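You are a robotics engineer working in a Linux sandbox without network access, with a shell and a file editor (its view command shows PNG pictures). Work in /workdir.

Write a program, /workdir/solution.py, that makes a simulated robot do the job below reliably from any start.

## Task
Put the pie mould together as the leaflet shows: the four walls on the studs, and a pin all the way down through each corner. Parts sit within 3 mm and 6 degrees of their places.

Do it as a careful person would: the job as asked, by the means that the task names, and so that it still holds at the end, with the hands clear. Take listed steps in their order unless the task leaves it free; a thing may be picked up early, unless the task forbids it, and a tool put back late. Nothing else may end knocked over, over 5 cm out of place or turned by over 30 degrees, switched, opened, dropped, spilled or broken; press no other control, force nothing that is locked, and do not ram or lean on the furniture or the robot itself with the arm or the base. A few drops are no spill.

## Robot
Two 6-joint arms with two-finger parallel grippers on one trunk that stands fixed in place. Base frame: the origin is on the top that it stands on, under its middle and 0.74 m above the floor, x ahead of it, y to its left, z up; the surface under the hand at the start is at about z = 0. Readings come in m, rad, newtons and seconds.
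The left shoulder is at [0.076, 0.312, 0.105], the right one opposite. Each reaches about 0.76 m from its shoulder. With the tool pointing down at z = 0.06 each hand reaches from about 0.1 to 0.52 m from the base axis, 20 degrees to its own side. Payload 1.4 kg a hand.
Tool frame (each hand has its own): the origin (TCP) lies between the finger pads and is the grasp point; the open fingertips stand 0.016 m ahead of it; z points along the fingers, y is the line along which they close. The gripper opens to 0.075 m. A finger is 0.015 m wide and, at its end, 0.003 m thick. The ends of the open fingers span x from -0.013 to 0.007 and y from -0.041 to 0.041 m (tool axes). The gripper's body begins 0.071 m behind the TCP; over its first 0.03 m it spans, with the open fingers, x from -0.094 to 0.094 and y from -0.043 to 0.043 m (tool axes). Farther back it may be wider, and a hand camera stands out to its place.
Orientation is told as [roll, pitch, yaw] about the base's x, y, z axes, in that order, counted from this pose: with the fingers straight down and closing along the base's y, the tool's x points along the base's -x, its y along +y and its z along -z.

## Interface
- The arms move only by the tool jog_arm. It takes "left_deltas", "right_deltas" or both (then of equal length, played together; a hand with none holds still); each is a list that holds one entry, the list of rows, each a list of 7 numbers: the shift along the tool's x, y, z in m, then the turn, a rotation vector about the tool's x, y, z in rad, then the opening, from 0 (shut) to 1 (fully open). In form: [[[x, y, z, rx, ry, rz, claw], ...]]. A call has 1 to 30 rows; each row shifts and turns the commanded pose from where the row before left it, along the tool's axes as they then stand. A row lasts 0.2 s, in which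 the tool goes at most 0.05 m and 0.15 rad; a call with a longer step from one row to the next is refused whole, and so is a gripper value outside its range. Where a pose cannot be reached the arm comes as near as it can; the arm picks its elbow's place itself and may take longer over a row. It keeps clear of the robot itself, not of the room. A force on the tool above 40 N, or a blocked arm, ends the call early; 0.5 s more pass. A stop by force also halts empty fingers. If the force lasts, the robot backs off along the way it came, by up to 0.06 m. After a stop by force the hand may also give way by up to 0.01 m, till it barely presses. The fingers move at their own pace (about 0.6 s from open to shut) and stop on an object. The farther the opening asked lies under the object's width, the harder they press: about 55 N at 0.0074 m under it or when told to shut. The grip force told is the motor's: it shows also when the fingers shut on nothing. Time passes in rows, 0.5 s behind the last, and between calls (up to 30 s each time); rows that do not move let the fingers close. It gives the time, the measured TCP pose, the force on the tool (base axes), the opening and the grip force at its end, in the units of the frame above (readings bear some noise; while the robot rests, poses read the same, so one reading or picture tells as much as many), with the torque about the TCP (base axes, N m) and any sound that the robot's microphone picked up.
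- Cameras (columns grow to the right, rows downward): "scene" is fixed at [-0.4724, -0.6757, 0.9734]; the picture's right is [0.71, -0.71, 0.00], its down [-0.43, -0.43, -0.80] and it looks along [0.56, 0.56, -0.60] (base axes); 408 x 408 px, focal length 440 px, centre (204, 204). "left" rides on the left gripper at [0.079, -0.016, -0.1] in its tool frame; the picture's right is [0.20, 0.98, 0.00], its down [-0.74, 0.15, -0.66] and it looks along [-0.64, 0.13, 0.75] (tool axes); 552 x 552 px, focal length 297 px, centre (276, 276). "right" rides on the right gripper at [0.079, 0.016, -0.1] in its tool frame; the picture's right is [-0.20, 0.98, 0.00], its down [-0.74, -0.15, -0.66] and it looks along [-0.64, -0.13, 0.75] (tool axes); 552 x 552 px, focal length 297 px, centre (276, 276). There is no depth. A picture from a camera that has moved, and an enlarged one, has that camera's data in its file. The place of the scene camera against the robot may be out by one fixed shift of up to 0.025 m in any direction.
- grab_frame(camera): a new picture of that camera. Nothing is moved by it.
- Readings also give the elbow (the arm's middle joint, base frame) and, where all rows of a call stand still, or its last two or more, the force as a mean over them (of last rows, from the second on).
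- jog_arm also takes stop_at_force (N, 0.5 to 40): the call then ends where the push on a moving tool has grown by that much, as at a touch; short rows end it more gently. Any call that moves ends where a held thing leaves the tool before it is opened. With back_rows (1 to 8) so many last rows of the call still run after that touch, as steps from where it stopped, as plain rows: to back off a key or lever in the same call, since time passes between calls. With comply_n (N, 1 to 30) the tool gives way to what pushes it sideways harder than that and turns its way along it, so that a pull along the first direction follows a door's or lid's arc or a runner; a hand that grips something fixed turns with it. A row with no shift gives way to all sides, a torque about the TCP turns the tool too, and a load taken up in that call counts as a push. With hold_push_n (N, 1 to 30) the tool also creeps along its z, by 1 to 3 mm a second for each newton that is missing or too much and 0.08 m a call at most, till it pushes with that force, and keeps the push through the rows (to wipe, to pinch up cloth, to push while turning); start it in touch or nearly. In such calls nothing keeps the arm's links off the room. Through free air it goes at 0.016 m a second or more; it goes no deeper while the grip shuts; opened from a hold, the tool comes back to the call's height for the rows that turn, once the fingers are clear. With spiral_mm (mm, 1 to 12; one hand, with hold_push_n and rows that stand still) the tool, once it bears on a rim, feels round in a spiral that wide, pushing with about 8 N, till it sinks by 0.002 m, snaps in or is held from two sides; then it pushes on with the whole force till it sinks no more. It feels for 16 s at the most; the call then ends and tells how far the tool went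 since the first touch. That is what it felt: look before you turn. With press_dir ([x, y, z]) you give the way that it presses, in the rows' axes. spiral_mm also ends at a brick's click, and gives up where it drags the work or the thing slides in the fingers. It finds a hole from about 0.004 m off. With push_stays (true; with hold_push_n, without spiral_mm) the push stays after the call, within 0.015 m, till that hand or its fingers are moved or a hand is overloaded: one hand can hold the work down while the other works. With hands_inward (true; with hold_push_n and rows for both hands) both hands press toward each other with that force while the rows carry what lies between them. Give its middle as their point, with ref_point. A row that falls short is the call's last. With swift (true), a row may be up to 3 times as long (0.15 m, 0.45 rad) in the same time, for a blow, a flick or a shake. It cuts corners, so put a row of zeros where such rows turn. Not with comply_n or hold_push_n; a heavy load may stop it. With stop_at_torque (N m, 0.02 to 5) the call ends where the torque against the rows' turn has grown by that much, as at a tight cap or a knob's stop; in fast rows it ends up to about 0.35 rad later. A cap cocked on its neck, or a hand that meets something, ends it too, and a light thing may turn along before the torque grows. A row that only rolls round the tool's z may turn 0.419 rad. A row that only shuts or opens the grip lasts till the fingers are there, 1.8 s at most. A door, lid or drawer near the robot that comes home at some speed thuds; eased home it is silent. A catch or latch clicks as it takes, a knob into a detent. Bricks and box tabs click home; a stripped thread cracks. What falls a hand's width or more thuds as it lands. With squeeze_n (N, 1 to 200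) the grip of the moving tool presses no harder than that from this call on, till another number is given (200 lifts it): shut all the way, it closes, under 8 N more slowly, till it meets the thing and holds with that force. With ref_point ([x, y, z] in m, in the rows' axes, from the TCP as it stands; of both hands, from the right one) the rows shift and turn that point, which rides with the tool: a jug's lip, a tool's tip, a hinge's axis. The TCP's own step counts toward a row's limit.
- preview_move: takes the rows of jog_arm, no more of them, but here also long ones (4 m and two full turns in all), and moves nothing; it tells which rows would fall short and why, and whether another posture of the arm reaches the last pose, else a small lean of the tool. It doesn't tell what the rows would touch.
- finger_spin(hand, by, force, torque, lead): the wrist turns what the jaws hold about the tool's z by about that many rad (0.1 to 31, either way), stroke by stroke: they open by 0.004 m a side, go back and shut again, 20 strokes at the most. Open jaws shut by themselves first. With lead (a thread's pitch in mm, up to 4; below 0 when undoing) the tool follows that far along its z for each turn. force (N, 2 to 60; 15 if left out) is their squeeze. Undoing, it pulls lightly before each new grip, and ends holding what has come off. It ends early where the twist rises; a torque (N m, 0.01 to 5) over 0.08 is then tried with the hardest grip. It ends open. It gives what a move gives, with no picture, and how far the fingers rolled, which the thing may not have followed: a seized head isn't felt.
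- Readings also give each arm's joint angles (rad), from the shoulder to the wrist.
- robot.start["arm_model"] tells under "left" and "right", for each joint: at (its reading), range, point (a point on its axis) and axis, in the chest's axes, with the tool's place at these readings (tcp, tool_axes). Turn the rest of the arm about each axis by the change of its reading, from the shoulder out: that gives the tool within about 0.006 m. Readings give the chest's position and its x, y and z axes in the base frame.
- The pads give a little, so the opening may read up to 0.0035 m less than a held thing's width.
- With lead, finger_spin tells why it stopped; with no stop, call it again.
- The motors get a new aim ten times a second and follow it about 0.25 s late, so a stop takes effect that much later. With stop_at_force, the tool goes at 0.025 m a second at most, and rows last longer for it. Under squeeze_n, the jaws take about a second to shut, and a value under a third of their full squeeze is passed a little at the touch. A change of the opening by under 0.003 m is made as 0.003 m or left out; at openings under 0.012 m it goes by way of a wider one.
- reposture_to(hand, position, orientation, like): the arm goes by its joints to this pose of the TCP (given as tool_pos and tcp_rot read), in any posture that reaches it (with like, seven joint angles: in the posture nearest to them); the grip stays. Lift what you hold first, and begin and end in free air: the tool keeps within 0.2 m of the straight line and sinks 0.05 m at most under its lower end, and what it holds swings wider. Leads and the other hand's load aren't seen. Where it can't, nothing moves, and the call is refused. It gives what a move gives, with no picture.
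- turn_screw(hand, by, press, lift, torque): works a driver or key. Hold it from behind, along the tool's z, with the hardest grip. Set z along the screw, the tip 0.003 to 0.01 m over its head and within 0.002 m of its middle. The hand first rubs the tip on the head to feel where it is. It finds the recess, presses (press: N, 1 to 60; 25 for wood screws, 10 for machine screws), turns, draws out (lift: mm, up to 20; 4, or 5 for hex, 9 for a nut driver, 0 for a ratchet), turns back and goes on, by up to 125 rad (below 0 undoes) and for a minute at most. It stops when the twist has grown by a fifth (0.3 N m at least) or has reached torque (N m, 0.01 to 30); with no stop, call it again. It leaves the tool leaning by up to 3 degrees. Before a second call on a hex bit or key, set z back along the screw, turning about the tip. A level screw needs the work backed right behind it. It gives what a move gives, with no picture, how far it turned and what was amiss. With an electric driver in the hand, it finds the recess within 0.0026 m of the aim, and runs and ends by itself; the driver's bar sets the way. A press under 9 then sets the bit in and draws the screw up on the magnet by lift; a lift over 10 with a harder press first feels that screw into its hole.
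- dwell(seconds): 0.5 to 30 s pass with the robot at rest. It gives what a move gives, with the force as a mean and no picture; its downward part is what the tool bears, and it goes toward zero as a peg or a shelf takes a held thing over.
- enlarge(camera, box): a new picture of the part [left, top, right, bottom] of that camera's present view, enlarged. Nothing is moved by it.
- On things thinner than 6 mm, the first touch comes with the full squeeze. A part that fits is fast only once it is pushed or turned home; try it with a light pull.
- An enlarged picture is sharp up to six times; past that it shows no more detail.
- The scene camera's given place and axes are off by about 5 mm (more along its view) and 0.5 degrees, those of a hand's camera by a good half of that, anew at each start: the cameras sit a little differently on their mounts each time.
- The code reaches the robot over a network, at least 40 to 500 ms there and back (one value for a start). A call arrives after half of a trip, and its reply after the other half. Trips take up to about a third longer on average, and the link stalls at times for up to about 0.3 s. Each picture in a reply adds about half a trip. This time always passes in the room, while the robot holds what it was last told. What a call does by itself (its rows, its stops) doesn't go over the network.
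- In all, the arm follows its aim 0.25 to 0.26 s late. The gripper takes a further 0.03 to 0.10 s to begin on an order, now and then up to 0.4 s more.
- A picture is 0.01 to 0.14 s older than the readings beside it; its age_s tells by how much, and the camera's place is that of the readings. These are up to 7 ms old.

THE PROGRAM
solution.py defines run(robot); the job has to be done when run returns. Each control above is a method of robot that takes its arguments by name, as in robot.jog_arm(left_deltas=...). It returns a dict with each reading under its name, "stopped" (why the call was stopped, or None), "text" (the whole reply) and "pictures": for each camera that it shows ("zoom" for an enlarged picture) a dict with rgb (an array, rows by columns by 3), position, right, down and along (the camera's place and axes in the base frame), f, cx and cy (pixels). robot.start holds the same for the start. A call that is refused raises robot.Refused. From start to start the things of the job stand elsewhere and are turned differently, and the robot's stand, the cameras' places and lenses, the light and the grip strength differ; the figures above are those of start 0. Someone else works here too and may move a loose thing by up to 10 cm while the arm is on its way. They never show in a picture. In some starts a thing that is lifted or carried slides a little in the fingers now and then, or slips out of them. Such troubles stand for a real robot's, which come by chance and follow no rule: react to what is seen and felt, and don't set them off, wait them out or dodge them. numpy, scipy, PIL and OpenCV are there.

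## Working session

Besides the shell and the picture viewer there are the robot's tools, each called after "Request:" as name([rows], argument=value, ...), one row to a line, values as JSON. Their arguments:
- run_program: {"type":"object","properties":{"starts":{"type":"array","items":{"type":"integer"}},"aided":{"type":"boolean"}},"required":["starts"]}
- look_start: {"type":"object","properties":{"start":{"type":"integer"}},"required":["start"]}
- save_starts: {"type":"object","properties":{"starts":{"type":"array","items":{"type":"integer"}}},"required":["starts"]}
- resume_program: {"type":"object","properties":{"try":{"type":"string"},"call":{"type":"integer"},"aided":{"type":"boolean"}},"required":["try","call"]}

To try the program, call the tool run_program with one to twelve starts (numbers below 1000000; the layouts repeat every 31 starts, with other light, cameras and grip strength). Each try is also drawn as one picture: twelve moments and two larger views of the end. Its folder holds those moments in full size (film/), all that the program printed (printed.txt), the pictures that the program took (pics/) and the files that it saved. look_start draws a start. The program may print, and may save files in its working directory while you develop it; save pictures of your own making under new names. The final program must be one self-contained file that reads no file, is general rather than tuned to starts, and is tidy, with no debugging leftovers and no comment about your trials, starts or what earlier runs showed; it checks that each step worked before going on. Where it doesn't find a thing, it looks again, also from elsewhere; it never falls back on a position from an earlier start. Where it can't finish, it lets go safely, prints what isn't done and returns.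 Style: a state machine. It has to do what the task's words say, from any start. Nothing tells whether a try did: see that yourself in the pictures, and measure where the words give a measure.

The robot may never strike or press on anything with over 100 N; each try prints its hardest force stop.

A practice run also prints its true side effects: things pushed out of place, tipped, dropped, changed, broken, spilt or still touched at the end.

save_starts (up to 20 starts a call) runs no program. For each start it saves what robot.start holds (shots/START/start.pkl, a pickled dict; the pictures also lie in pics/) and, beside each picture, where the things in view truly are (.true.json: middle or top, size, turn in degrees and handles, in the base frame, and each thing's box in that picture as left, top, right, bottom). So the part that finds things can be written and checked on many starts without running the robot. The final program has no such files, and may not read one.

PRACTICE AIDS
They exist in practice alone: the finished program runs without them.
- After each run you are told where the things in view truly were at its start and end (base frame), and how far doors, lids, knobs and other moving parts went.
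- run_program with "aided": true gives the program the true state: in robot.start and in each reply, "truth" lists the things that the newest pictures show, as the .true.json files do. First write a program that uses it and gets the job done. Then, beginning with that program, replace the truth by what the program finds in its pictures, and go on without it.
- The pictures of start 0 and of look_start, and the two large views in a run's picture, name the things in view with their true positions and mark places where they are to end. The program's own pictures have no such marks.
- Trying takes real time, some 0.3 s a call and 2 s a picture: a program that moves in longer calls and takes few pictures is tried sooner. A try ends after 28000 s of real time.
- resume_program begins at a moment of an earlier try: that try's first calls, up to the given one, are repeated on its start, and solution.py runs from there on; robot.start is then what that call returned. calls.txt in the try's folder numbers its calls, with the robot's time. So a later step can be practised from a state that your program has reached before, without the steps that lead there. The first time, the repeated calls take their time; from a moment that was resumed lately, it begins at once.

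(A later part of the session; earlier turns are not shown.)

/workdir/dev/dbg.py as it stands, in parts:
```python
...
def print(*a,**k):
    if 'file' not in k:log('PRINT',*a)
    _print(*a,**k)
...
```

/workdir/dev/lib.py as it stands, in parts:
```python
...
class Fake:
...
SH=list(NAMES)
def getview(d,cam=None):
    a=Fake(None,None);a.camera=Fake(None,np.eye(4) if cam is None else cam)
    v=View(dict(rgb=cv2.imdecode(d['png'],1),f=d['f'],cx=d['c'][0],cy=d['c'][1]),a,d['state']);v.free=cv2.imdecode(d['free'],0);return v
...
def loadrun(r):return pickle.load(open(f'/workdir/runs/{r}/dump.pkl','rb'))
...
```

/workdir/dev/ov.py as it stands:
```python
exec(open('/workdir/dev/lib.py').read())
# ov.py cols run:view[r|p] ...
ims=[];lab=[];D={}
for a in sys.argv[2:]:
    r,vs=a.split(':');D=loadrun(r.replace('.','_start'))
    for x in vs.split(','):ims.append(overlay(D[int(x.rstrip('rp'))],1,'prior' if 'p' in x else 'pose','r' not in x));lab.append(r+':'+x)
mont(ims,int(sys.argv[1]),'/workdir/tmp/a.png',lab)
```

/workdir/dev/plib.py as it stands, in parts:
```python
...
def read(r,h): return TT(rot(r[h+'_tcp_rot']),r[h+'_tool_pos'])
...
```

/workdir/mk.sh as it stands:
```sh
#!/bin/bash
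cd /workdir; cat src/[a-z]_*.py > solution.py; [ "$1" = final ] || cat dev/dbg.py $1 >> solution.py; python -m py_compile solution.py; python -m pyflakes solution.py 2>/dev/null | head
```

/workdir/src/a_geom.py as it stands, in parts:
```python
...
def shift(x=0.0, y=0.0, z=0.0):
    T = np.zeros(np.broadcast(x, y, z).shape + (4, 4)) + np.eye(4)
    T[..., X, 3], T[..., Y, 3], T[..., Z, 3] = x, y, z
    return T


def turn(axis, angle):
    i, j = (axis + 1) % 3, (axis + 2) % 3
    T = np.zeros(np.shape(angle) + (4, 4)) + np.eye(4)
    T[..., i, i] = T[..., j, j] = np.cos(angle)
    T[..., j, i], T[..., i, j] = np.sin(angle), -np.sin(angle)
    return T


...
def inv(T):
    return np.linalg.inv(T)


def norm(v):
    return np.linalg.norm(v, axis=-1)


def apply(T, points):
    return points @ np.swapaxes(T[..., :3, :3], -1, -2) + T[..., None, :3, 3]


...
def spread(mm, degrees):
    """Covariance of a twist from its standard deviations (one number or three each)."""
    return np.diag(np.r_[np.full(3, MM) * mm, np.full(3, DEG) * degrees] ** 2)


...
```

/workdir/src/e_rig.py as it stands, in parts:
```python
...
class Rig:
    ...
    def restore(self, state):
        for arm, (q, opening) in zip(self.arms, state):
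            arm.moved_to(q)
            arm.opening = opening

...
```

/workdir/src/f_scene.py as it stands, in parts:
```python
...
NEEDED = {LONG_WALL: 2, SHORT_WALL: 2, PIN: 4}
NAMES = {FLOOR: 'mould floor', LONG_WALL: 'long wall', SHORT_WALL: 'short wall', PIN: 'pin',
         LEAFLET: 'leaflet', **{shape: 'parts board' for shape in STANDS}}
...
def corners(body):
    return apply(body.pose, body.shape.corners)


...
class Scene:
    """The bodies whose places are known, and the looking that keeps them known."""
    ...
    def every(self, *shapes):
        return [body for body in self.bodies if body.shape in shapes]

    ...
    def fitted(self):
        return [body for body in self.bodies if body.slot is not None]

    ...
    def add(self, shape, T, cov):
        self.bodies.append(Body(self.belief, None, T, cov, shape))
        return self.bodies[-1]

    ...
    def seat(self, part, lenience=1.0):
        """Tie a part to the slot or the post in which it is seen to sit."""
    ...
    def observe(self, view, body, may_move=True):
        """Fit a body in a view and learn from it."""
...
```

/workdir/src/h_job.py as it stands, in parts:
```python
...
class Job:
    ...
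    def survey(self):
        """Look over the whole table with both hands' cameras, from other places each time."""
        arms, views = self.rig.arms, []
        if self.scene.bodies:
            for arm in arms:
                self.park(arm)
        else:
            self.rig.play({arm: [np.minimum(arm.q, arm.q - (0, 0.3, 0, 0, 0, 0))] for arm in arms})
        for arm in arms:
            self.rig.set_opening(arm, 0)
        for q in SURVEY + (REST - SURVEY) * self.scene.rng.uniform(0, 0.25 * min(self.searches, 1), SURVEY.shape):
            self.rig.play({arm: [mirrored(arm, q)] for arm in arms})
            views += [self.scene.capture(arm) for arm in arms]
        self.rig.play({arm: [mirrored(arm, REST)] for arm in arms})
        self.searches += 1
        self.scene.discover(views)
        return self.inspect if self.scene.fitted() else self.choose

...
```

```bash
cd /workdir; sed -i 's/\[np.minimum(arm.q, arm.q - (0, 0.3, 0, 0, 0, 0))\]/[arm.q - (0, 0.3, 0, 0, 0, 0)]/' src/h_job.py; cat > dev/t12.py <<'E'
exec(open('/workdir/dev/lib.py').read())
# displacement tests: does observe recover a moved floor / wall?
def scene_at(run,i):
    D=loadrun(run);d=D[i];r=Fake(0,0);r.start=pickle.load(open('/workdir/shots/1/start.pkl','rb'));sc=Scene(r);o=d['obs'][0]
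    sc.rig.restore(d['state']);arm=sc.rig.arms[d['arm']=='right'];arm.stand.local=o['cam']@inv(inv(arm.stand.local)@arm.camera.pose);sc.belief.cov*=0.01
    b=sc.add(SH[o['shape']],o['pose'],spread(.5,.3))
    for k,T in o['screens']:sc.add(SH[k],T,spread(1,1))
    for p in sc.every(*NEEDED):sc.seat(p,2)
    v=getview(d,o['cam']);v.arm=arm;return sc,v,b
rng=np.random.default_rng(1)
for run,i in [('010_start7',104),('010_start7',88),('010_start8',85),('010_start8',14),('010_start8',15),('010_start1',14),('010_start16',28),('010_start8',17)]:
    out=[]
    for far in(0,.02,.04,.07,.1):
        sc,v,b=scene_at(run,i);T=b.pose;a=rng.uniform(0,6.3);c=corners(b).mean(0)
        b.local=shift(far*np.cos(a),far*np.sin(a))@shift(*c)@turn(Z,rng.normal(0,far*4))@shift(*-c)@T
        t=time.time();f=sc.observe(v,b);out.append('%.0f: q%.2f n%d e%.1f %.1fs'%(far*1000,f.quality,f.count,norm(apply(inv(v.arm.camera.pose)@b.pose,b.shape.corners)-apply(inv(getview(loadrun(run)[i],loadrun(run)[i]['obs'][0]['cam']).pose)@T,b.shape.corners)).max()*1000,time.time()-t))
    print(run,i,NAMES[b.shape],len(sc.fitted()),'x%.1f'%(v.f/297),' | '.join(out))
E
python dev/t12.py
```

```text
010_start7 104 mould floor 6 x1.0 0: q0.69 n462 e3.7 0.5s | 20: q0.66 n462 e2.1 0.7s | 40: q0.69 n463 e5.5 1.6s | 70: q0.69 n464 e5.8 1.6s | 100: q0.66 n464 e1.9 1.5s
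010_start7 88 mould floor 5 x1.0 0: q0.54 n801 e2.4 2.5s | 20: q0.52 n799 e3.0 2.6s | 40: q0.53 n801 e2.7 2.5s | 70: q0.53 n801 e2.9 2.6s | 100: q0.53 n801 e2.8 2.3s
010_start8 85 mould floor 5 x1.0 0: q0.60 n756 e3.4 1.0s | 20: q0.60 n755 e3.8 0.9s | 40: q0.60 n755 e3.7 2.1s | 70: q0.60 n756 e3.8 2.4s | 100: q0.59 n760 e4.0 2.1s
010_start8 14 long wall 0 x1.0 0: q0.73 n289 e0.5 0.3s | 20: q0.73 n289 e0.5 0.4s | 40: q0.73 n289 e0.5 1.1s | 70: q0.73 n289 e0.5 1.1s | 100: q0.73 n289 e0.5 1.1s
010_start8 15 long wall 0 x1.0 0: q0.74 n227 e0.5 0.3s | 20: q0.75 n227 e0.7 0.4s | 40: q0.65 n214 e12.4 0.5s | 70: q0.74 n227 e0.7 1.3s | 100: q0.75 n227 e0.7 1.2s
010_start1 14 long wall 0 x1.5 0: q0.71 n175 e0.4 0.3s | 20: q0.71 n175 e0.7 0.4s | 40: q0.24 n134 e54.1 1.0s | 70: q0.70 n175 e0.4 1.0s | 100: q0.33 n95 e102.3 1.1s
010_start16 28 long wall 0 x1.0 0: q0.69 n296 e0.5 0.3s | 20: q0.69 n296 e0.6 0.4s | 40: q0.69 n296 e0.6 1.2s | 70: q0.69 n296 e0.7 1.3s | 100: q0.69 n296 e0.8 1.0s
010_start8 17 mould floor 0 x1.0 0: q0.84 n193 e1.5 0.3s | 20: q0.84 n193 e1.8 0.5s | 40: q0.84 n193 e1.8 1.1s | 70: q0.84 n193 e1.8 1.2s | 100: q0.83 n193 e1.9 1.2s
```

```bash
cd /workdir; ./mk.sh
```

```text
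(no output)
```

Request:
run_program(starts=[0,3,8], aided=true)

```text
start 0: the program ran to its end; ended at 737 s after 338 calls; force stops 0; side effects: none; picture: runs/011_start0/film.png
truly, at the start (base frame, m): mould floor middle [0.341, 0.041, 0.009], turned 22.0 degrees; long mould wall middle [0.326, 0.567, 0.004], turned 174.0 degrees; short mould wall middle [0.206, 0.209, 0.031], turned -106.0 degrees; mould pin middle [0.27, 0.411, 0.051], turned -90.0 degrees; mould pin middle [0.23, 0.461, 0.051], turned -90.0 degrees; long mould wall middle [0.456, -0.311, 0.043], turned -98.0 degrees; short mould wall middle [0.303, -0.285, 0.043], turned 92.0 degrees; mould pin middle [0.384, -0.296, 0.051], turned -85.0 degrees; mould pin middle [0.349, -0.35, 0.051], turned -85.0 degrees; dark mould parts board middle [0.421, -0.259, 0.021], turned -85.0 degrees; pale mould parts board middle [0.31, 0.375, 0.021], turned -90.0 degrees; mould leaflet middle [0.663, 0.376, 0.133], turned -95.0 degrees; gift box leaflet middle [0.034, 0.4, -0.179], turned -90.0 degrees
truly, at the end (base frame, m): mould floor middle [0.341, 0.041, 0.009], turned 22.0 degrees; long mould wall middle [0.357, -0.001, 0.037], turned 22.0 degrees; short mould wall middle [0.434, 0.078, 0.037], turned 112.0 degrees; mould pin middle [0.449, 0.037, 0.053], turned -158.0 degrees; mould pin middle [0.416, 0.118, 0.053], turned 113.0 degrees; long mould wall middle [0.324, 0.083, 0.037], turned -158.0 degrees; short mould wall middle [0.248, 0.004, 0.037], turned -68.0 degrees; mould pin middle [0.265, -0.035, 0.053], turned 22.0 degrees; mould pin middle [0.233, 0.045, 0.053], turned 22.0 degrees; pale mould parts board middle [0.31, 0.375, 0.021], turned -90.0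 degrees; dark mould parts board middle [0.421, -0.259, 0.021], turned -85.0 degrees
The pie mould is put together.

start 3: the program ran to its end; ended at 1257 s after 530 calls; force stops 0; side effects: none; picture: runs/011_start3/film.png
truly, at the start (base frame, m): mould floor middle [0.398, -0.053, 0.009], turned 4.0 degrees; long mould wall middle [0.426, 0.281, 0.043], turned 72.0 degrees; short mould wall middle [0.304, 0.16, 0.043], turned -118.0 degrees; mould pin middle [0.278, 0.314, 0.051], turned -92.0 degrees; mould pin middle [0.24, 0.366, 0.051], turned -92.0 degrees; long mould wall middle [0.419, -0.332, 0.043], turned -75.0 degrees; short mould wall middle [0.456, -0.205, 0.043], turned 103.0 degrees; mould pin middle [0.34, -0.387, 0.051], turned -75.0 degrees; dark mould parts board middle [0.37, -0.344, 0.021], turned -75.0 degrees; pale mould parts board middle [0.316, 0.277, 0.021], turned -92.0 degrees; mould leaflet middle [0.6, 0.318, 0.133], turned -86.0 degrees; blue gift box right lid wing middle [0.45, 0.22, -0.31], turned to 0.0 degrees (shut 90.0, open 0.0)
truly, at the end (base frame, m): mould floor middle [0.398, -0.053, 0.009], turned 4.0 degrees; long mould wall middle [0.393, -0.008, 0.037], turned -175.0 degrees; short mould wall middle [0.297, -0.061, 0.037], turned -86.0 degrees; mould pin middle [0.296, -0.018, 0.053], turned -172.0 degrees; mould pin middle [0.229, -0.039, 0.004], turned 7.0 degrees; long mould wall middle [0.402, -0.098, 0.037], turned 5.0 degrees; short mould wall middle [0.498, -0.046, 0.037], turned 95.0 degrees; mould pin middle [0.501, -0.089, 0.053], turned 5.0 degrees; mould pin middle [0.302, -0.104, 0.054], turned 58.0 degrees; pale mould parts board middle [0.316, 0.277, 0.021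], turned -92.0 degrees; dark mould parts board middle [0.37, -0.344, 0.021], turned -75.0 degrees; mould leaflet middle [0.6, 0.318, 0.133], turned -86.0 degrees
truly, parts that move: blue gift box right lid wing turns from 90 (shut) to 0 (open) degrees: 0 at the start, 0 to 0 on the way, 0 at the end; blue gift box back wall turns from 90 (shut) to 0 (open) degrees: -0 at the start, -0 to -0 on the way, -0 at the end; blue gift box lid turns from 90 (shut) to 0 (open) degrees: -0 at the start, -0 to -0 on the way, -0 at the end; blue gift box left lid wing turns from 90 (shut) to 0 (open) degrees: 0 at the start, 0 to 0 on the way, 0 at the end; blue gift box left back ear turns from 90 (shut) to 0 (open) degrees: 0 at the start, 0 to 0 on the way, 0 at the end
Setback in lower: the long wall does not go down.
Setback in lower: the long wall does not go down.
Setback in lower: the long wall does not go down.
Setback in lower: the long wall does not go down.
Setback in check: the pin does not sit in its place.
Setback in check: the pin does not sit in its place.
Setback in lower: the pin does not go down.
Setback in lower: the pin does not go down.
Not in place: 3 of 4 pins

start 8: the program ran to its end; ended at 751 s after 309 calls; force stops 0; side effects: none; picture: runs/011_start8/film.png
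truly, at the start (base frame, m): mould floor middle [0.256, 0.079, 0.009], turned 112.0 degrees; long mould wall middle [0.357, 0.447, 0.043], turned -107.0 degrees; short mould wall middle [0.4, 0.166, 0.031], turned 80.0 degrees; mould pin middle [0.278, 0.405, 0.051], turned -88.0 degrees; mould pin middle [0.236, 0.453, 0.051], turned -88.0 degrees; long mould wall middle [0.372, -0.337, 0.043], turned -164.0 degrees; short mould wall middle [0.207, -0.119, 0.043], turned -79.0 degrees; mould pin middle [0.296, -0.249, 0.051], turned -95.0 degrees; mould pin middle [0.252, -0.295, 0.051], turned -95.0 degrees; dark mould parts board middle [0.339, -0.218, 0.021], turned -95.0 degrees; pale mould parts board middle [0.319, 0.37, 0.021], turned -88.0 degrees; mould leaflet middle [0.631, 0.403, 0.133], turned -84.0 degrees
truly, at the end (base frame, m): mould floor middle [0.256, 0.079, 0.009], turned 112.0 degrees; long mould wall middle [0.297, 0.096, 0.037], turned 112.0 degrees; short mould wall middle [0.219, 0.173, 0.037], turned -158.0 degrees; mould pin middle [0.179, 0.155, 0.053], turned 112.0 degrees; mould pin middle [0.259, 0.187, 0.053], turned 112.0 degrees; long mould wall middle [0.214, 0.062, 0.037], turned -69.0 degrees; short mould wall middle [0.292, -0.014, 0.037], turned 21.0 degrees; mould pin middle [0.331, 0.004, 0.053], turned -68.0 degrees; mould pin middle [0.252, -0.029, 0.053], turned -68.0 degrees; pale mould parts board middle [0.319, 0.37, 0.021], turned -88.0 degrees; dark mould parts board middle [0.339, -0.218, 0.021], turned -95.0 degrees
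The pie mould is put together.
```

```bash
cd /workdir; ls runs | tail -4; grep -n "^ *[0-9.]* [A-Z]\|STOP\|SOUND\|berth\|grasp" runs/011_start3/log.txt | cut -c1-140 | head -120
```

```text
010_start8
011_start0
011_start3
011_start8
1:   0.0 SURVEY
13:  41.7 SURVEY
26: 110.3 FETCH long4 right slot 0 cost 0.8 grip[4.1 0.4 52.5 178.5 0.0 -23.5] 0.034
29: 141.4   grasp right long4 grip[4.1 0.4 52.5 178.5 0.0 -23.5] 0.034 up
37: 157.1 LINE_UP long4 right slot 0 cost 0.8 grip[4.1 0.4 52.5 178.5 0.0 -23.5] 0.034
80: 215.7 LOWER
82: 221.9 PRINT Setback in lower: the long wall does not go down.
83: 221.9 RECOVER
88: 229.5 LINE_UP long4 right slot 0 cost 0.8 grip[4.1 0.4 52.5 178.5 0.0 -23.5] 0.034
108: 253.6 LOWER
110: 259.8 PRINT Setback in lower: the long wall does not go down.
111: 259.8 RECOVER
116: 268.5 LINE_UP long4 right slot 0 cost 0.8 grip[4.1 0.4 52.5 178.5 0.0 -23.5] 0.034
143: 301.6 LOWER
145: 307.9 PRINT Setback in lower: the long wall does not go down.
146: 307.9 RECOVER
151: 316.9 LINE_UP long4 right slot 0 cost 0.8 grip[4.1 0.4 52.5 178.5 0.0 -23.5] 0.034
163: 331.7 LOWER
165: 337.7 PRINT Setback in lower: the long wall does not go down.
166: 337.7 RECOVER
171: 347.4 LINE_UP long4 right slot 0 cost 0.8 grip[4.1 0.4 52.5 178.5 0.0 -23.5] 0.034
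214: 400.5 LOWER
220: 406.4    berth long4 0 -0.4 -0.5 2.0 -0.1 0.2 -0.2
223: 414.1 CHECK
226: 414.1    berth long4 0 -0.3 -1.0 1.2 0.4 0.1 -0.5
227: 414.1 FETCH long5 left slot 1 cost 2.0 grip[-4.1 0.4 52.5 0.0 165.0 0.0] 0.034
231: 425.5   grasp left long5 grip[-4.1 0.4 52.5 0.0 165.0 0.0] 0.034 up
239: 441.6 LINE_UP long5 left slot 1 cost 1.9 grip[-4.1 0.4 52.5 0.0 165.0 0.0] 0.034
261: 476.0 LOWER
267: 482.9    berth long5 1 -0.2 0.7 -0.0 0.1 -0.1 0.2
270: 491.2 CHECK
273: 491.2    berth long5 None -0.4 5.4 -1.3 2.4 -0.4 -0.7
278: 501.0    berth long5 1 -1.2 2.2 -0.8 0.6 -0.1 0.2
279: 501.0 FETCH short6 left slot 1 cost 0.7 grip[4.1 0.4 52.5 178.5 0.0 -23.5] 0.034
283: 510.6   grasp left short6 grip[4.1 0.4 52.5 178.5 0.0 -23.5] 0.034 up
293: 530.8 LINE_UP short6 left slot 1 cost 0.7 grip[4.1 0.4 52.5 178.5 0.0 -23.5] 0.034
338: 593.0 LOWER
344: 599.8    berth short6 1 -0.4 -0.3 -0.1 -0.1 0.1 -0.3
347: 609.3 CHECK
350: 609.3    berth short6 1 -0.0 -0.4 -0.1 -0.1 -0.5 -0.3
351: 609.3 FETCH short11 right slot 0 cost 9.1 grip[-7.0 0.4 52.2 0.0 180.0 0.0] 0.034
355: 621.2   grasp right short11 grip[-7.0 0.4 52.2 0.0 180.0 0.0] 0.034 up
368: 644.4 SET_ASIDE short11 right slot 0 cost 8.8 grip[-7.0 0.4 52.2 0.0 180.0 0.0] 0.034
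377: 673.9 FETCH short11 left slot 0 cost 1.6 grip[-4.3 0.4 55.1 0.0 135.0 0.0] 0.034
381: 683.0   grasp left short11 grip[-4.3 0.4 55.1 0.0 135.0 0.0] 0.034 up
394: 706.6 LINE_UP short11 left slot 0 cost 1.6 grip[-4.3 0.4 55.1 0.0 135.0 0.0] 0.034
429: 756.6 LOWER
435: 763.1    berth short11 0 -0.1 0.6 0.0 0.0 0.5 0.0
438: 772.0 CHECK
441: 772.0    berth short11 0 -0.2 0.5 -0.8 0.4 -0.2 0.7
442: 772.0 FETCH pin9 right slot 1 cost 2.1 grip[6.4 0.0 6.1 173.9 0.0 -46.6] 0.026
447: 783.5   grasp right pin9 grip[6.4 0.0 6.1 173.9 0.0 -46.6] 0.026 up
455: 799.6 LINE_UP pin9 right slot 3 cost 2.1 grip[6.4 0.0 6.1 173.9 0.0 -46.6] 0.026
472: 819.6 LOWER
478: 837.0 CHECK
481: 837.0    berth pin9 None -1.3 3.2 -3.0 4.9 -1.3 -0.4
486: 845.1    berth pin9 None -2.6 1.9 -4.5 2.7 -2.5 -0.1
490: 849.4    berth pin9 None -2.7 1.9 -4.4 2.9 -2.5 -0.4
491: 849.4 PRINT Setback in check: the pin does not sit in its place.
492: 849.4 RECOVER
493: 849.4 FETCH pin8 right slot 1 cost 2.1 grip[7.8 0.0 4.2 166.3 0.0 -68.9] 0.026
498: 858.4   grasp right pin8 grip[6.4 0.0 6.1 173.9 0.0 -46.6] 0.026 up
507: 875.4 LINE_UP pin8 right slot 1 cost 2.1 grip[6.4 0.0 6.1 173.9 0.0 -46.6] 0.026
535: 904.9 LOWER
541: 921.2 CHECK
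544: 921.2    berth pin8 None -1.0 4.4 -2.5 3.8 -1.5 2.3
549: 930.7    berth pin8 None -4.8 4.6 -3.3 4.9 -3.5 -0.3
553: 937.3    berth pin8 None -1.4 3.5 -4.5 2.4 1.4 -0.1
554: 937.3 PRINT Setback in check: the pin does not sit in its place.
555: 937.3 RECOVER
556: 937.3 FETCH pin7 left slot 2 cost 2.7 grip[-4.6 0.0 7.6 0.0 165.0 0.0] 0.026
560: 943.3   grasp left pin7 grip[-4.6 0.0 7.6 0.0 165.0 0.0] 0.026 up
575: 977.9 LINE_UP pin7 left slot 2 cost 2.6 grip[-4.6 0.0 7.6 0.0 165.0 0.0] 0.026
616:1021.4 LOWER
622:1036.9 CHECK
625:1036.9    berth pin7 2 -0.0 -0.5 -0.3 -0.7 5.5 179.8
626:1036.9 FETCH pin10 left slot 3 cost 6.7 grip[-6.4 0.0 6.1 0.0 150.0 0.0] 0.026
631:1048.7   grasp left pin10 grip[-6.4 0.0 6.1 0.0 150.0 0.0] 0.026 up
640:1068.5 LINE_UP pin10 left slot 3 cost 6.9 grip[-6.4 0.0 6.1 0.0 150.0 0.0] 0.026
708:1139.8 LOWER
710:1148.0 PRINT Setback in lower: the pin does not go down.
711:1148.0 RECOVER
714:1151.2 LINE_UP pin10 left slot 3 cost 6.9 grip[-6.4 0.0 6.1 0.0 150.0 0.0] 0.026
770:1205.2 LOWER
772:1213.3 PRINT Setback in lower: the pin does not go down.
773:1213.3 GIVE_UP
786:1247.3 FINISH
789:1256.4 PRINT Not in place: 3 of 4 pins
```

```bash
cd /workdir; sed -n 1,110p runs/011_start3/log.txt | cut -c1-150
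```

```text
   0.0 SURVEY
  41.7    found floor0 [ 0.397 -0.058  0.007] yaw -176 tilt 0 None on None
  41.7    found parts board1 [0.316 0.272 0.02 ] yaw -3 tilt 0 None on None
  41.7    found parts board2 [ 0.368 -0.352  0.021] yaw 15 tilt -0 None on None
  41.7    found leaflet3 [0.596 0.311 0.123] yaw 4 tilt 0 None on None
  41.7    found long4 [ 0.417 -0.339  0.044] yaw 104 tilt 1 None on None
  41.7    found long5 [0.427 0.276 0.043] yaw -108 tilt 0 None on None
  41.7    found short6 [0.304 0.156 0.043] yaw 62 tilt 0 None on None
  41.7    found pin7 [0.278 0.309 0.051] yaw 86 tilt 0 None on parts board1
  41.7    found pin8 [ 0.338 -0.396  0.053] yaw 105 tilt 0 None on parts board2
  41.7    found pin9 [ 0.312 -0.455  0.053] yaw 105 tilt 0 None on parts board2
  41.7    found pin10 [0.24  0.361 0.051] yaw 85 tilt 0 None on parts board1
  41.7 SURVEY
 110.3    found floor0 [ 0.396 -0.058  0.007] yaw -176 tilt 0 None on None
 110.3    found parts board1 [0.316 0.272 0.02 ] yaw -3 tilt 0 None on None
 110.3    found parts board2 [ 0.367 -0.351  0.021] yaw 15 tilt -0 None on None
 110.3    found leaflet3 [0.596 0.311 0.123] yaw 4 tilt 0 None on None
 110.3    found long4 [ 0.417 -0.339  0.044] yaw 104 tilt 1 None on None
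 110.3    found long5 [0.427 0.276 0.043] yaw -108 tilt 0 None on None
 110.3    found short6 [0.304 0.156 0.043] yaw 62 tilt 0 None on None
 110.3    found pin7 [0.278 0.309 0.051] yaw 86 tilt -0 None on parts board1
 110.3    found pin8 [ 0.338 -0.395  0.053] yaw 105 tilt 0 None on parts board2
 110.3    found pin9 [ 0.311 -0.454  0.053] yaw 105 tilt 0 None on parts board2
 110.3    found pin10 [0.24  0.361 0.052] yaw 85 tilt -0 None on parts board1
 110.3    found short11 [ 0.455 -0.212  0.045] yaw -77 tilt -0 None on None
 110.3 FETCH long4 right slot 0 cost 0.8 grip[4.1 0.4 52.5 178.5 0.0 -23.5] 0.034
 110.3    route r 1 [-0.46 -0.04  1.86  0.96 -0.64 -0.82]
 141.4    v28 r x1.0 long4 q0.65 n323 d[2.3 1.4 -0.2 -1.6 -0.8 0.0] 
 141.4   grasp right long4 grip[4.1 0.4 52.5 178.5 0.0 -23.5] 0.034 up
 141.4    route r 1 [-0.04  0.33  1.47  1.28  0.24  1.25]
 147.2    v29 r x1.0 long4 q0.74 n202 d[1.3 -2.1 0.8 0.4 0.1 0.1] 
 150.1    glide r miss [-1.1  0.1 -1. ] 0.3deg F [-0.  0. -1.]
 152.8    glide r miss [ 0.6  0.4 -0.5] 0.1deg F [4. 0. 0.]
 154.4    grip r 0 -> 0.0027 52.9
 157.1    glide r miss [-0.9  0.7 -6.6] 0.8deg F [-1. -0. -3.]
 157.1    v30 r x1.0 long4 q0.56 n73 d[-2.3 -5.4 0.7 -5.8 2.3 0.3] hold[-0.3 0.0 -0.1 -5.6 -2.2 1.1]
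 157.1 LINE_UP long4 right slot 0 cost 0.8 grip[4.1 0.4 52.5 178.5 0.0 -23.5] 0.034
 157.1    route r 2 [0.57 0.54 1.12 1.36 0.17 0.46]
 163.5    v31 r x1.0 floor0 q0.71 n168 d[1.8 -0.8 0.0 0.1 -0.1 0.1] 
 163.5    v31 r x1.0 long4 q0.43 n75 d[-0.0 -0.7 -0.2 -0.4 -0.2 0.2] hold[-0.6 0.1 0.2 -5.9 -2.1 1.0]
 167.4    glide r miss [-0.4 -0.8 -7. ] 0.9deg F [ 2.  2. -1.]
 169.1    glide r miss [-0.4 -1.  -4.1] 0.6deg F [2. 2. 0.]
 170.7    glide r miss [-0.4 -0.  -3.7] 0.4deg F [ 2.  2. -0.]
 172.4    glide r miss [-0.6 -0.  -2.5] 0.6deg F [-2. -2. -3.]
 174.0    glide r miss [-0.6 -0.8 -3.4] 0.4deg F [ 0. -1. -2.]
 174.0    route l 1 [-0.38  0.47  1.5   0.93  0.9   0.43]
 180.2    v32 l x2.4 floor0 q0.65 n249 d[1.0 -0.7 1.8 0.0 -0.0 0.2] 
 180.2    v32 l x2.4 long4 q0.54 n158 d[2.4 3.5 1.5 0.9 -1.8 0.1] hold[-1.0 0.3 -1.1 -5.4 -0.5 0.9]
 180.2    v33 r x1.0 floor0 q0.66 n159 d[0.4 3.0 -0.4 0.5 -0.1 -0.0] 
 180.2    v33 r x1.0 long4 q0.29 n73 UNSEEN d[-0.6 -0.1 -0.2 0.2 0.7 0.1] hold[-1.0 0.1 -1.3 -5.3 -0.3 1.2]
 185.5    glide r miss [-0.5 -1.  -3.5] 0.6deg F [ 2.  1. -2.]
 187.1    glide r miss [-0.9  0.1 -1.5] 0.4deg F [ 0.  1. -2.]
 188.8    glide r miss [-0.5 -0.3 -1. ] 0.2deg F [ 1.  1. -2.]
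 190.4    glide r miss [-0.   0.1 -0.9] 0.2deg F [ 3.  2. -1.]
 190.4    v34 l x2.4 floor0 q0.63 n259 d[0.3 -0.9 0.4 -0.1 0.1 0.1] 
 190.4    v34 l x2.4 long4 q0.53 n147 d[0.2 2.2 -0.0 0.3 0.0 0.1] hold[-1.3 -0.0 -1.1 -5.3 -0.3 1.4]
 190.4    v35 r x1.0 floor0 q0.65 n156 d[0.6 1.1 0.3 0.3 -0.1 -0.0] 
 190.4    v35 r x1.0 long4 q0.30 n72 UNSEEN d[-0.8 -0.1 -0.2 0.2 0.9 0.2] hold[-1.2 -0.1 -1.4 -5.2 -0.2 1.4]
 195.8    glide r miss [-0.1 -0.3 -0.7] 0.3deg F [ 2.  0. -2.]
 197.3    glide r miss [ 0.1 -0.5 -0.8] 0.3deg F [-1. -1. -4.]
 198.9    glide r miss [ 0.1 -0.4 -0.7] 0.2deg F [ 0. -0. -3.]
 200.5    glide r miss [-0.9 -0.5  0.3] 0.1deg F [-2. -2. -4.]
 200.5    v36 l x2.4 floor0 q0.64 n258 d[0.4 -0.6 0.2 -0.0 0.1 0.1] 
 200.5    v36 l x2.4 long4 q0.53 n145 d[-0.2 1.7 -0.2 0.3 0.0 0.1] hold[-1.6 -0.2 -1.1 -5.1 -0.2 1.5]
 200.5    v37 r x1.0 floor0 q0.65 n157 d[0.7 0.6 0.1 0.2 -0.1 0.0] 
 200.5    v37 r x1.0 long4 q0.31 n73 UNSEEN d[-0.6 -0.1 -0.2 0.2 0.9 0.1] hold[-1.4 -0.2 -1.3 -5.1 -0.1 1.5]
 205.6    glide r miss [1.  0.1 1.7] 0.3deg F [ 2.  0. -2.]
 207.2    glide r miss [ 0.2 -0.7  1.1] 0.2deg F [ 0. -1. -2.]
 208.8    glide r miss [-0.6  0.3  1. ] 0.1deg F [-1. -2. -2.]
 210.4    glide r miss [ 0.7 -0.1  0.7] 0.1deg F [ 4.  3. -0.]
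 210.4    v38 l x2.4 floor0 q0.64 n256 d[0.1 -0.9 0.1 -0.1 0.0 0.0] 
 210.4    v38 l x2.4 long4 q0.54 n145 d[0.7 0.7 -1.0 0.2 -0.0 0.2] hold[-0.9 -0.2 -0.7 -5.0 -0.1 1.5]
 210.4    v39 r x1.0 floor0 q0.68 n157 d[0.4 0.5 0.2 0.2 -0.1 -0.1] 
 210.4    v39 r x1.0 long4 q0.30 n75 UNSEEN d[0.2 -1.4 -0.4 -0.3 -0.1 0.5] hold[-0.8 -0.3 -0.8 -5.0 -0.0 1.6]
 215.7    glide r miss [-0.1 -0.2 -0.3] 0.1deg F [ 0.  1. -2.]
 215.7    v40 l x2.4 floor0 q0.66 n258 d[0.0 -0.7 0.3 0.0 0.0 0.1] 
 215.7    v40 l x2.4 long4 q0.53 n147 d[-0.1 0.7 -0.0 0.2 0.2 0.2] hold[-0.9 -0.3 -0.7 -4.9 -0.1 1.6]
 215.7    v41 r x1.0 floor0 q0.68 n157 d[0.0 0.6 0.2 0.1 -0.0 -0.1] 
 215.7    v41 r x1.0 long4 q0.32 n73 UNSEEN d[-0.1 -1.4 -0.4 -0.3 0.2 0.6] hold[-0.9 -0.3 -0.9 -4.9 -0.1 1.6]
 215.7 LOWER
 221.9    glide r miss [-0.3 -0.1 15.2] 1.1deg F [1. 2. 6.]
 221.9 PRINT Setback in lower: the long wall does not go down.
 221.9 RECOVER
 225.2    glide r miss [-0.2  0.5  0.2] 0.1deg F [-2. -1. -3.]
 225.2    v42 r x1.0 long4 q0.30 n75 UNSEEN d[-0.9 0.1 -0.2 0.2 0.7 0.0] hold[-0.9 -0.3 -0.9 -4.9 -0.1 1.6]
 225.2    route l 1 [-0.46  0.1   1.72  0.54  0.75  0.01]
 229.5    v43 l x1.5 long4 q0.46 n180 d[0.9 3.9 -1.4 1.8 -0.4 0.7] hold[-0.7 -0.2 -0.2 -4.6 0.1 1.4]
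 229.5 LINE_UP long4 right slot 0 cost 0.8 grip[4.1 0.4 52.5 178.5 0.0 -23.5] 0.034
 229.5    route r 1 [0.58 0.48 1.2  1.28 0.17 0.46]
 232.6    v44 r x1.0 floor0 q0.72 n150 d[2.2 3.3 -1.1 0.6 -0.5 0.1] 
 232.6    v44 r x1.0 long4 q0.33 n73 UNSEEN d[-0.4 0.2 -0.2 0.2 0.1 -0.0] hold[-0.5 -0.2 0.2 -4.5 0.5 1.4]
 236.6    glide r miss [-1.7  1.7 -1.4] 0.1deg F [-0. -1. -2.]
 238.2    glide r miss [-1.   0.4 -0.1] 0.1deg F [-2. -2. -3.]
 239.9    glide r miss [-0.1  0.1 -0. ] 0.1deg F [-6. -3. -4.]
 239.9    route l 1 [-0.51  0.16  1.77  0.68  0.62  0.39]
 243.7    v45 l x2.7 floor0 q0.70 n202 d[0.5 -1.0 0.1 -0.2 0.1 0.0] 
 243.7    v45 l x2.7 long4 q0.53 n166 d[0.5 2.0 1.0 0.6 -0.1 0.2] hold[-0.9 -0.2 -0.4 -4.4 0.7 1.4]
 243.7    v46 r x1.0 floor0 q0.68 n156 d[0.1 1.8 -0.0 0.3 -0.0 0.0] 
 243.7    v46 r x1.0 long4 q0.31 n73 UNSEEN d[-0.2 -1.4 -0.4 -0.2 0.1 0.7] hold[-1.0 -0.2 -0.8 -4.3 0.8 1.5]
 248.8    glide r miss [-0.7  0.5 -1.7] 0.1deg F [ 1.  1. -1.]
 250.4    glide r miss [ 0.1  0.6 -0.5] 0.1deg F [ 0. -1. -2.]
 252.0    glide r miss [-0.1  0.6 -0.5] 0.1deg F [ 1.  2. -2.]
 253.6    glide r miss [ 0.1  0.  -0.7] 0.1deg F [ 2.  1. -1.]
 253.6    v47 l x2.7 floor0 q0.69 n205 d[0.0 -0.6 0.2 -0.1 0.1 0.2] 
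 253.6    v47 l x2.7 long4 q0.52 n172 d[0.3 0.5 0.2 0.3 0.1 0.3] hold[-0.9 -0.2 -1.0 -4.3 0.8 1.5]
 253.6    v48 r x1.0 floor0 q0.65 n157 d[-0.2 1.1 0.5 0.2 -0.0 -0.1] 
 253.6    v48 r x1.0 long4 q0.31 n74 UNSEEN d[-0.1 -1.2 -0.5 -0.1 0.3 0.5] hold[-1.1 -0.2 -1.5 -4.2 0.9 1.5]
 253.6 LOWER
 259.8    glide r miss [ 0.1  0.1 15.5] 1.1deg F [-1. -1.  3.]
 259.8 PRINT Setback in lower: the long wall does not go down.
```

```bash
cd /workdir; python dev/ov.py 3 011.3:30r,30p,30,32,33,40
```

```text
(no output)
```

```bash
cd /workdir; sed -n 442,492p runs/011_start3/log.txt | cut -c1-140; echo ...; sed -n 626,712p runs/011_start3/log.txt | cut -c1-140 | grep -v glide
```

```text
 772.0 FETCH pin9 right slot 1 cost 2.1 grip[6.4 0.0 6.1 173.9 0.0 -46.6] 0.026
 772.0    route l 1 [ 0.8  -0.5   1.85  1.45  0.    0.  ]
 779.7    route r 1 [-0.27 -0.28  2.03  0.98  0.09 -0.8 ]
 783.5    v129 r x1.8 parts board2 q0.49 n154 d[-0.3 -0.9 -0.9 0.0 -0.2 0.1] 
 783.5    v129 r x1.8 pin9 q0.52 n71 d[1.0 -0.0 -0.3 -0.8 0.7 2.7] 
 783.5   grasp right pin9 grip[6.4 0.0 6.1 173.9 0.0 -46.6] 0.026 up
 783.5    route r 1 [-0.3  -0.19  2.01  1.02  0.42  0.88]
 789.4    v130 r x1.0 pin9 q0.59 n55 d[-0.6 0.7 0.4 0.3 -0.1 -0.8] 
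 792.3    glide r miss [-0.1  0.7 -0.4] 0.2deg F [-1. -0. -1.]
 794.9    glide r miss [-0.7  0.7  0.6] 0.4deg F [-1.  1. -0.]
 796.6    grip r 0 -> 0.0031 52.5
 799.6    glide r miss [-0.7 -0.6 -0.1] 0.3deg F [-4.  3. -3.]
 799.6    v131 r x1.5 pin9 q0.58 n37 d[-0.5 -0.6 2.4 -0.3 -1.5 0.3] hold[-1.9 0.3 -1.4 -0.4 0.6 -0.1]
 799.6 LINE_UP pin9 right slot 3 cost 2.1 grip[6.4 0.0 6.1 173.9 0.0 -46.6] 0.026
 799.6    route r 2 [ 0.77 -0.1   1.77  1.07  0.31  0.62]
 806.4    v132 r x1.0 floor0 q0.50 n637 d[0.3 0.3 0.3 0.3 0.4 -0.1] 
 806.4    v132 r x1.0 long4 q0.45 n169 d[-0.5 -0.6 0.5 -0.3 -0.0 -0.6] 
 806.4    v132 r x1.0 short6 q0.55 n197 d[0.0 -0.2 -0.6 -0.3 -0.1 0.3] 
 806.4    v132 r x1.0 pin9 q0.52 n35 d[0.3 -0.2 0.4 -0.0 -1.1 0.1] hold[-2.0 0.4 -1.6 -0.4 1.2 -0.2]
 811.6    glide r miss [-0.1  0.2 -1.5] 0.1deg F [ 0. -1. -1.]
 813.3    glide r miss [-0.2 -0.4 -1.1] 0.1deg F [-0. -0. -1.]
 813.3    route l 1 [-0.49  0.16  1.97  0.35  0.93 -0.6 ]
 819.6    v133 l x2.2 floor0 q0.64 n294 d[1.6 -0.2 -0.4 0.2 -0.5 -0.4] 
 819.6    v133 l x2.2 long4 q0.69 n53 d[0.1 0.2 -0.0 0.1 0.1 0.1] 
 819.6    v133 l x2.2 short6 q0.73 n174 d[-0.0 -0.2 -0.0 0.0 0.1 -0.2] 
 819.6    v133 l x2.2 pin9 q0.56 n47 d[-2.1 0.0 -0.9 -0.1 -1.4 -0.3] hold[-3.4 0.3 0.2 -0.3 2.6 -0.0]
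 819.6    v134 r x1.6 floor0 q0.53 n718 d[-0.0 0.4 0.5 -0.0 0.1 -0.2] 
 819.6    v134 r x1.6 long4 q0.57 n155 d[-0.1 0.4 -0.0 -0.0 0.0 -0.2] 
 819.6    v134 r x1.6 short6 q0.64 n252 d[0.2 -0.2 -0.3 0.1 -0.0 0.1] 
 819.6    v134 r x1.6 pin9 q0.54 n37 d[0.0 0.0 0.0 0.1 -0.0 -0.0] hold[-3.4 0.3 -0.0 -0.3 2.5 -0.0]
 819.6 LOWER
 827.6    glide r miss [-0.5 -0.3  1.1] 0.3deg F [0. 2. 0.]
 830.5    glide r miss [-0.  -0.4  1.8] 0.2deg F [3. 3. 2.]
 832.7    glide r miss [ 0.5 -0.6  4. ] 0.2deg F [-1.  0. -0.]
 834.4    grip r 0.02 -> 0.0203 0.0
 837.0    glide r miss [0.2 0.8 2. ] 0.3deg F [3. 2. 3.]
 837.0 CHECK
 837.0    v135 l x2.4 floor0 q0.61 n338 d[-0.1 0.2 -0.4 0.1 -0.1 -0.0] 
 837.0    v135 l x2.4 pin9 q0.61 n46 d[-1.0 2.0 -2.3 4.8 -1.0 -0.6] 
 837.0    berth pin9 None -1.3 3.2 -3.0 4.9 -1.3 -0.4
 837.0    route r 1 [-0.8  -0.5   1.85  1.45 -0.   -0.  ]
 841.9    route l 1 [-0.86  0.24  1.52  0.81  0.11 -0.75]
 845.1    v136 l x2.0 floor0 q0.60 n462 d[0.9 1.5 1.4 0.2 -0.2 0.1] 
 845.1    v136 l x2.0 pin9 q0.68 n41 d[-1.0 -1.7 -0.7 -1.9 -0.9 0.4] 
 845.1    berth pin9 None -2.6 1.9 -4.5 2.7 -2.5 -0.1
 845.1    route l 1 [-0.78 -0.08  1.94  0.58  0.24 -1.08]
 849.4    v137 l x2.4 floor0 q0.62 n450 d[-1.4 -1.4 0.2 -0.1 0.0 0.3] 
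 849.4    v137 l x2.4 pin9 q0.71 n38 d[-0.7 0.4 -0.3 0.1 -0.2 -0.3] 
 849.4    berth pin9 None -2.7 1.9 -4.4 2.9 -2.5 -0.4
 849.4 PRINT Setback in check: the pin does not sit in its place.
 849.4 RECOVER
...
1036.9 FETCH pin10 left slot 3 cost 6.7 grip[-6.4 0.0 6.1 0.0 150.0 0.0] 0.026
1036.9    route r 1 [-0.8  -0.5   1.85  1.45 -0.   -0.  ]
1043.1    route l 2 [-0.41 -0.01  2.02  1.46 -0.22  1.46]
1048.7    v162 l x1.6 parts board1 q0.66 n88 d[-1.7 1.7 0.7 0.3 0.3 0.1] 
1048.7    v162 l x1.6 pin10 q0.45 n55 d[1.4 0.2 -0.1 0.9 0.5 3.5] 
1048.7   grasp left pin10 grip[-6.4 0.0 6.1 0.0 150.0 0.0] 0.026 up
1048.7    route l 2 [-0.1  -0.36  2.1   1.43 -0.55 -1.54]
1056.9    v163 l x1.0 pin10 q0.57 n59 d[1.9 0.8 1.6 -0.1 -0.3 0.2] 
1065.6    grip l 0 -> 0.0031 53.2
1068.5    v164 l x1.5 pin10 q0.56 n41 d[-0.2 0.1 0.7 0.6 0.2 0.1] hold[-0.3 0.0 -0.6 -0.6 0.1 0.2]
1068.5 LINE_UP pin10 left slot 3 cost 6.9 grip[-6.4 0.0 6.1 0.0 150.0 0.0] 0.026
1068.5    route l 1 [-1.12  0.55  0.92  1.19 -0.34 -0.5 ]
1075.7    v165 l x1.0 floor0 q0.67 n716 d[1.5 1.2 0.9 0.3 -0.2 -0.4] 
1075.7    v165 l x1.0 long4 q0.72 n149 d[-0.3 0.4 0.1 0.3 0.1 -0.0] 
1075.7    v165 l x1.0 short6 q0.61 n181 d[0.0 -0.2 -0.0 -0.1 0.1 0.2] 
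1075.7    v165 l x1.0 pin10 q0.72 n38 d[-0.9 -0.1 0.6 -0.5 0.8 -0.0] hold[-0.0 0.1 -1.1 -0.3 0.5 0.0]
1085.6    route r 1 [-0.16  0.35  1.79  1.32 -1.17 -0.39]
1091.4    v166 r x1.8 floor0 q0.34 n718 UNSEEN d[1.7 0.3 0.6 -0.0 -0.5 -0.3] 
1091.4    v166 r x1.8 long4 q0.44 n228 d[2.0 0.1 0.4 0.4 -0.1 0.1] 
1091.4    v166 r x1.8 short6 q0.31 n190 UNSEEN d[1.0 -0.4 1.3 0.9 -0.3 0.0] 
1091.4    v166 r x1.8 pin10 q0.55 n45 d[0.1 -0.2 2.2 -0.4 0.9 0.0] hold[-0.1 0.0 -2.0 -0.1 1.6 -0.0]
1091.4    v167 l x1.6 floor0 q0.53 n585 d[2.1 0.8 -0.2 -0.0 -0.8 0.1] 
1091.4    v167 l x1.6 long4 q0.63 n155 d[0.1 0.2 0.0 -0.1 0.0 0.4] 
1091.4    v167 l x1.6 short6 q0.28 n125 UNSEEN d[0.0 -0.1 0.4 0.3 -0.4 -0.0] 
1091.4    v167 l x1.6 pin10 q0.61 n40 d[-0.1 0.0 -0.1 -0.1 -0.0 0.0] hold[0.3 0.0 -2.4 -0.1 1.7 -0.1]
1104.5    v168 r x1.9 floor0 q0.38 n695 UNSEEN d[-0.5 0.3 0.2 -0.1 -0.0 -0.5] 
1104.5    v168 r x1.9 long4 q0.45 n232 d[0.0 0.4 0.1 0.2 -0.1 0.2] 
1104.5    v168 r x1.9 short6 q0.47 n187 d[0.5 -0.2 0.6 1.4 -0.5 0.8] 
1104.5    v168 r x1.9 pin10 q0.46 n51 d[-0.7 -0.2 -1.4 0.1 0.8 0.1] hold[1.1 -0.1 -2.4 -0.2 2.2 -0.1]
1104.5    v169 l x1.5 floor0 q0.59 n673 d[-1.5 -0.9 0.5 -0.0 0.1 0.0] 
1104.5    v169 l x1.5 long4 q0.64 n145 d[-0.2 0.0 0.2 -0.1 0.0 0.2] 
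1104.5    v169 l x1.5 short6 q0.68 n199 d[0.1 -0.2 -0.1 0.3 0.3 0.3] 
1104.5    v169 l x1.5 pin10 q0.53 n41 d[-0.0 0.0 -0.0 -0.2 -0.0 0.0] hold[0.4 0.0 -2.3 -0.0 1.9 -0.1]
1116.4    v170 r x1.9 floor0 q0.41 n710 UNSEEN d[0.0 1.0 0.2 0.1 -0.1 -0.3] 
1116.4    v170 r x1.9 long4 q0.46 n231 d[0.2 0.3 0.0 0.2 -0.1 0.2] 
1116.4    v170 r x1.9 short6 q0.47 n187 d[0.3 -0.2 0.2 0.4 -0.3 0.1] 
1116.4    v170 r x1.9 pin10 q0.45 n55 d[-0.6 -0.1 -1.1 0.0 0.1 -0.2] hold[0.9 -0.0 -2.1 -0.0 1.9 -0.1]
1116.4    v171 l x1.5 floor0 q0.61 n637 d[-0.9 -1.3 -0.3 -0.0 -0.2 0.1] 
1116.4    v171 l x1.5 long4 q0.63 n149 d[-0.2 -0.1 0.1 -0.0 -0.0 0.2] 
1116.4    v171 l x1.5 short6 q0.65 n194 d[0.0 0.1 0.1 0.5 0.3 0.2] 
1116.4    v171 l x1.5 pin10 q0.57 n40 d[0.0 0.0 0.2 -0.0 0.0 0.0] hold[0.4 0.0 -2.1 0.1 1.9 -0.0]
1128.1    v172 r x1.8 floor0 q0.42 n720 d[0.1 0.9 0.2 0.0 -0.1 -0.2] 
1128.1    v172 r x1.8 long4 q0.48 n226 d[0.2 0.0 0.1 0.2 0.0 0.2] 
1128.1    v172 r x1.8 short6 q0.47 n186 d[0.3 -0.1 0.1 0.3 -0.2 0.1] 
1128.1    v172 r x1.8 pin10 q0.52 n49 d[-0.6 -0.0 0.2 -0.0 -0.2 -0.1] hold[0.8 -0.0 -2.5 0.1 1.7 0.0]
1128.1    v173 l x1.5 floor0 q0.61 n673 d[0.1 -0.0 -0.3 -0.0 -0.2 -0.0] 
1128.1    v173 l x1.5 long4 q0.63 n151 d[-0.1 0.1 0.0 -0.0 0.0 0.1] 
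1128.1    v173 l x1.5 short6 q0.64 n195 d[-0.1 0.1 -0.0 0.4 0.2 0.2] 
1128.1    v173 l x1.5 pin10 q0.57 n39 d[0.0 -0.0 0.2 -0.0 0.0 0.0] hold[0.6 0.0 -2.5 0.1 1.8 -0.0]
1139.8    v174 r x1.8 floor0 q0.42 n716 d[0.0 0.6 0.1 0.1 -0.1 -0.1] 
1139.8    v174 r x1.8 long4 q0.47 n227 d[0.1 0.1 0.2 0.1 0.1 0.0] 
1139.8    v174 r x1.8 short6 q0.46 n183 d[0.2 -0.1 0.0 0.3 -0.2 0.1] 
1139.8    v174 r x1.8 pin10 q0.51 n51 d[-0.2 -0.1 -0.5 0.0 0.1 0.0] hold[0.8 -0.0 -2.3 0.0 1.9 -0.0]
1139.8    v175 l x1.5 floor0 q0.62 n678 d[-0.1 0.0 -0.1 0.0 -0.1 -0.0] 
1139.8    v175 l x1.5 long4 q0.62 n151 d[-0.1 0.2 0.0 -0.0 0.0 0.0] 
1139.8    v175 l x1.5 short6 q0.65 n192 d[-0.1 0.0 -0.1 0.2 0.2 0.2] 
1139.8    v175 l x1.5 pin10 q0.60 n37 d[0.1 0.0 0.2 -0.0 0.0 0.0] hold[0.6 -0.0 -2.4 0.0 1.9 -0.1]
1139.8 LOWER
1148.0 PRINT Setback in lower: the pin does not go down.
1148.0 RECOVER
```

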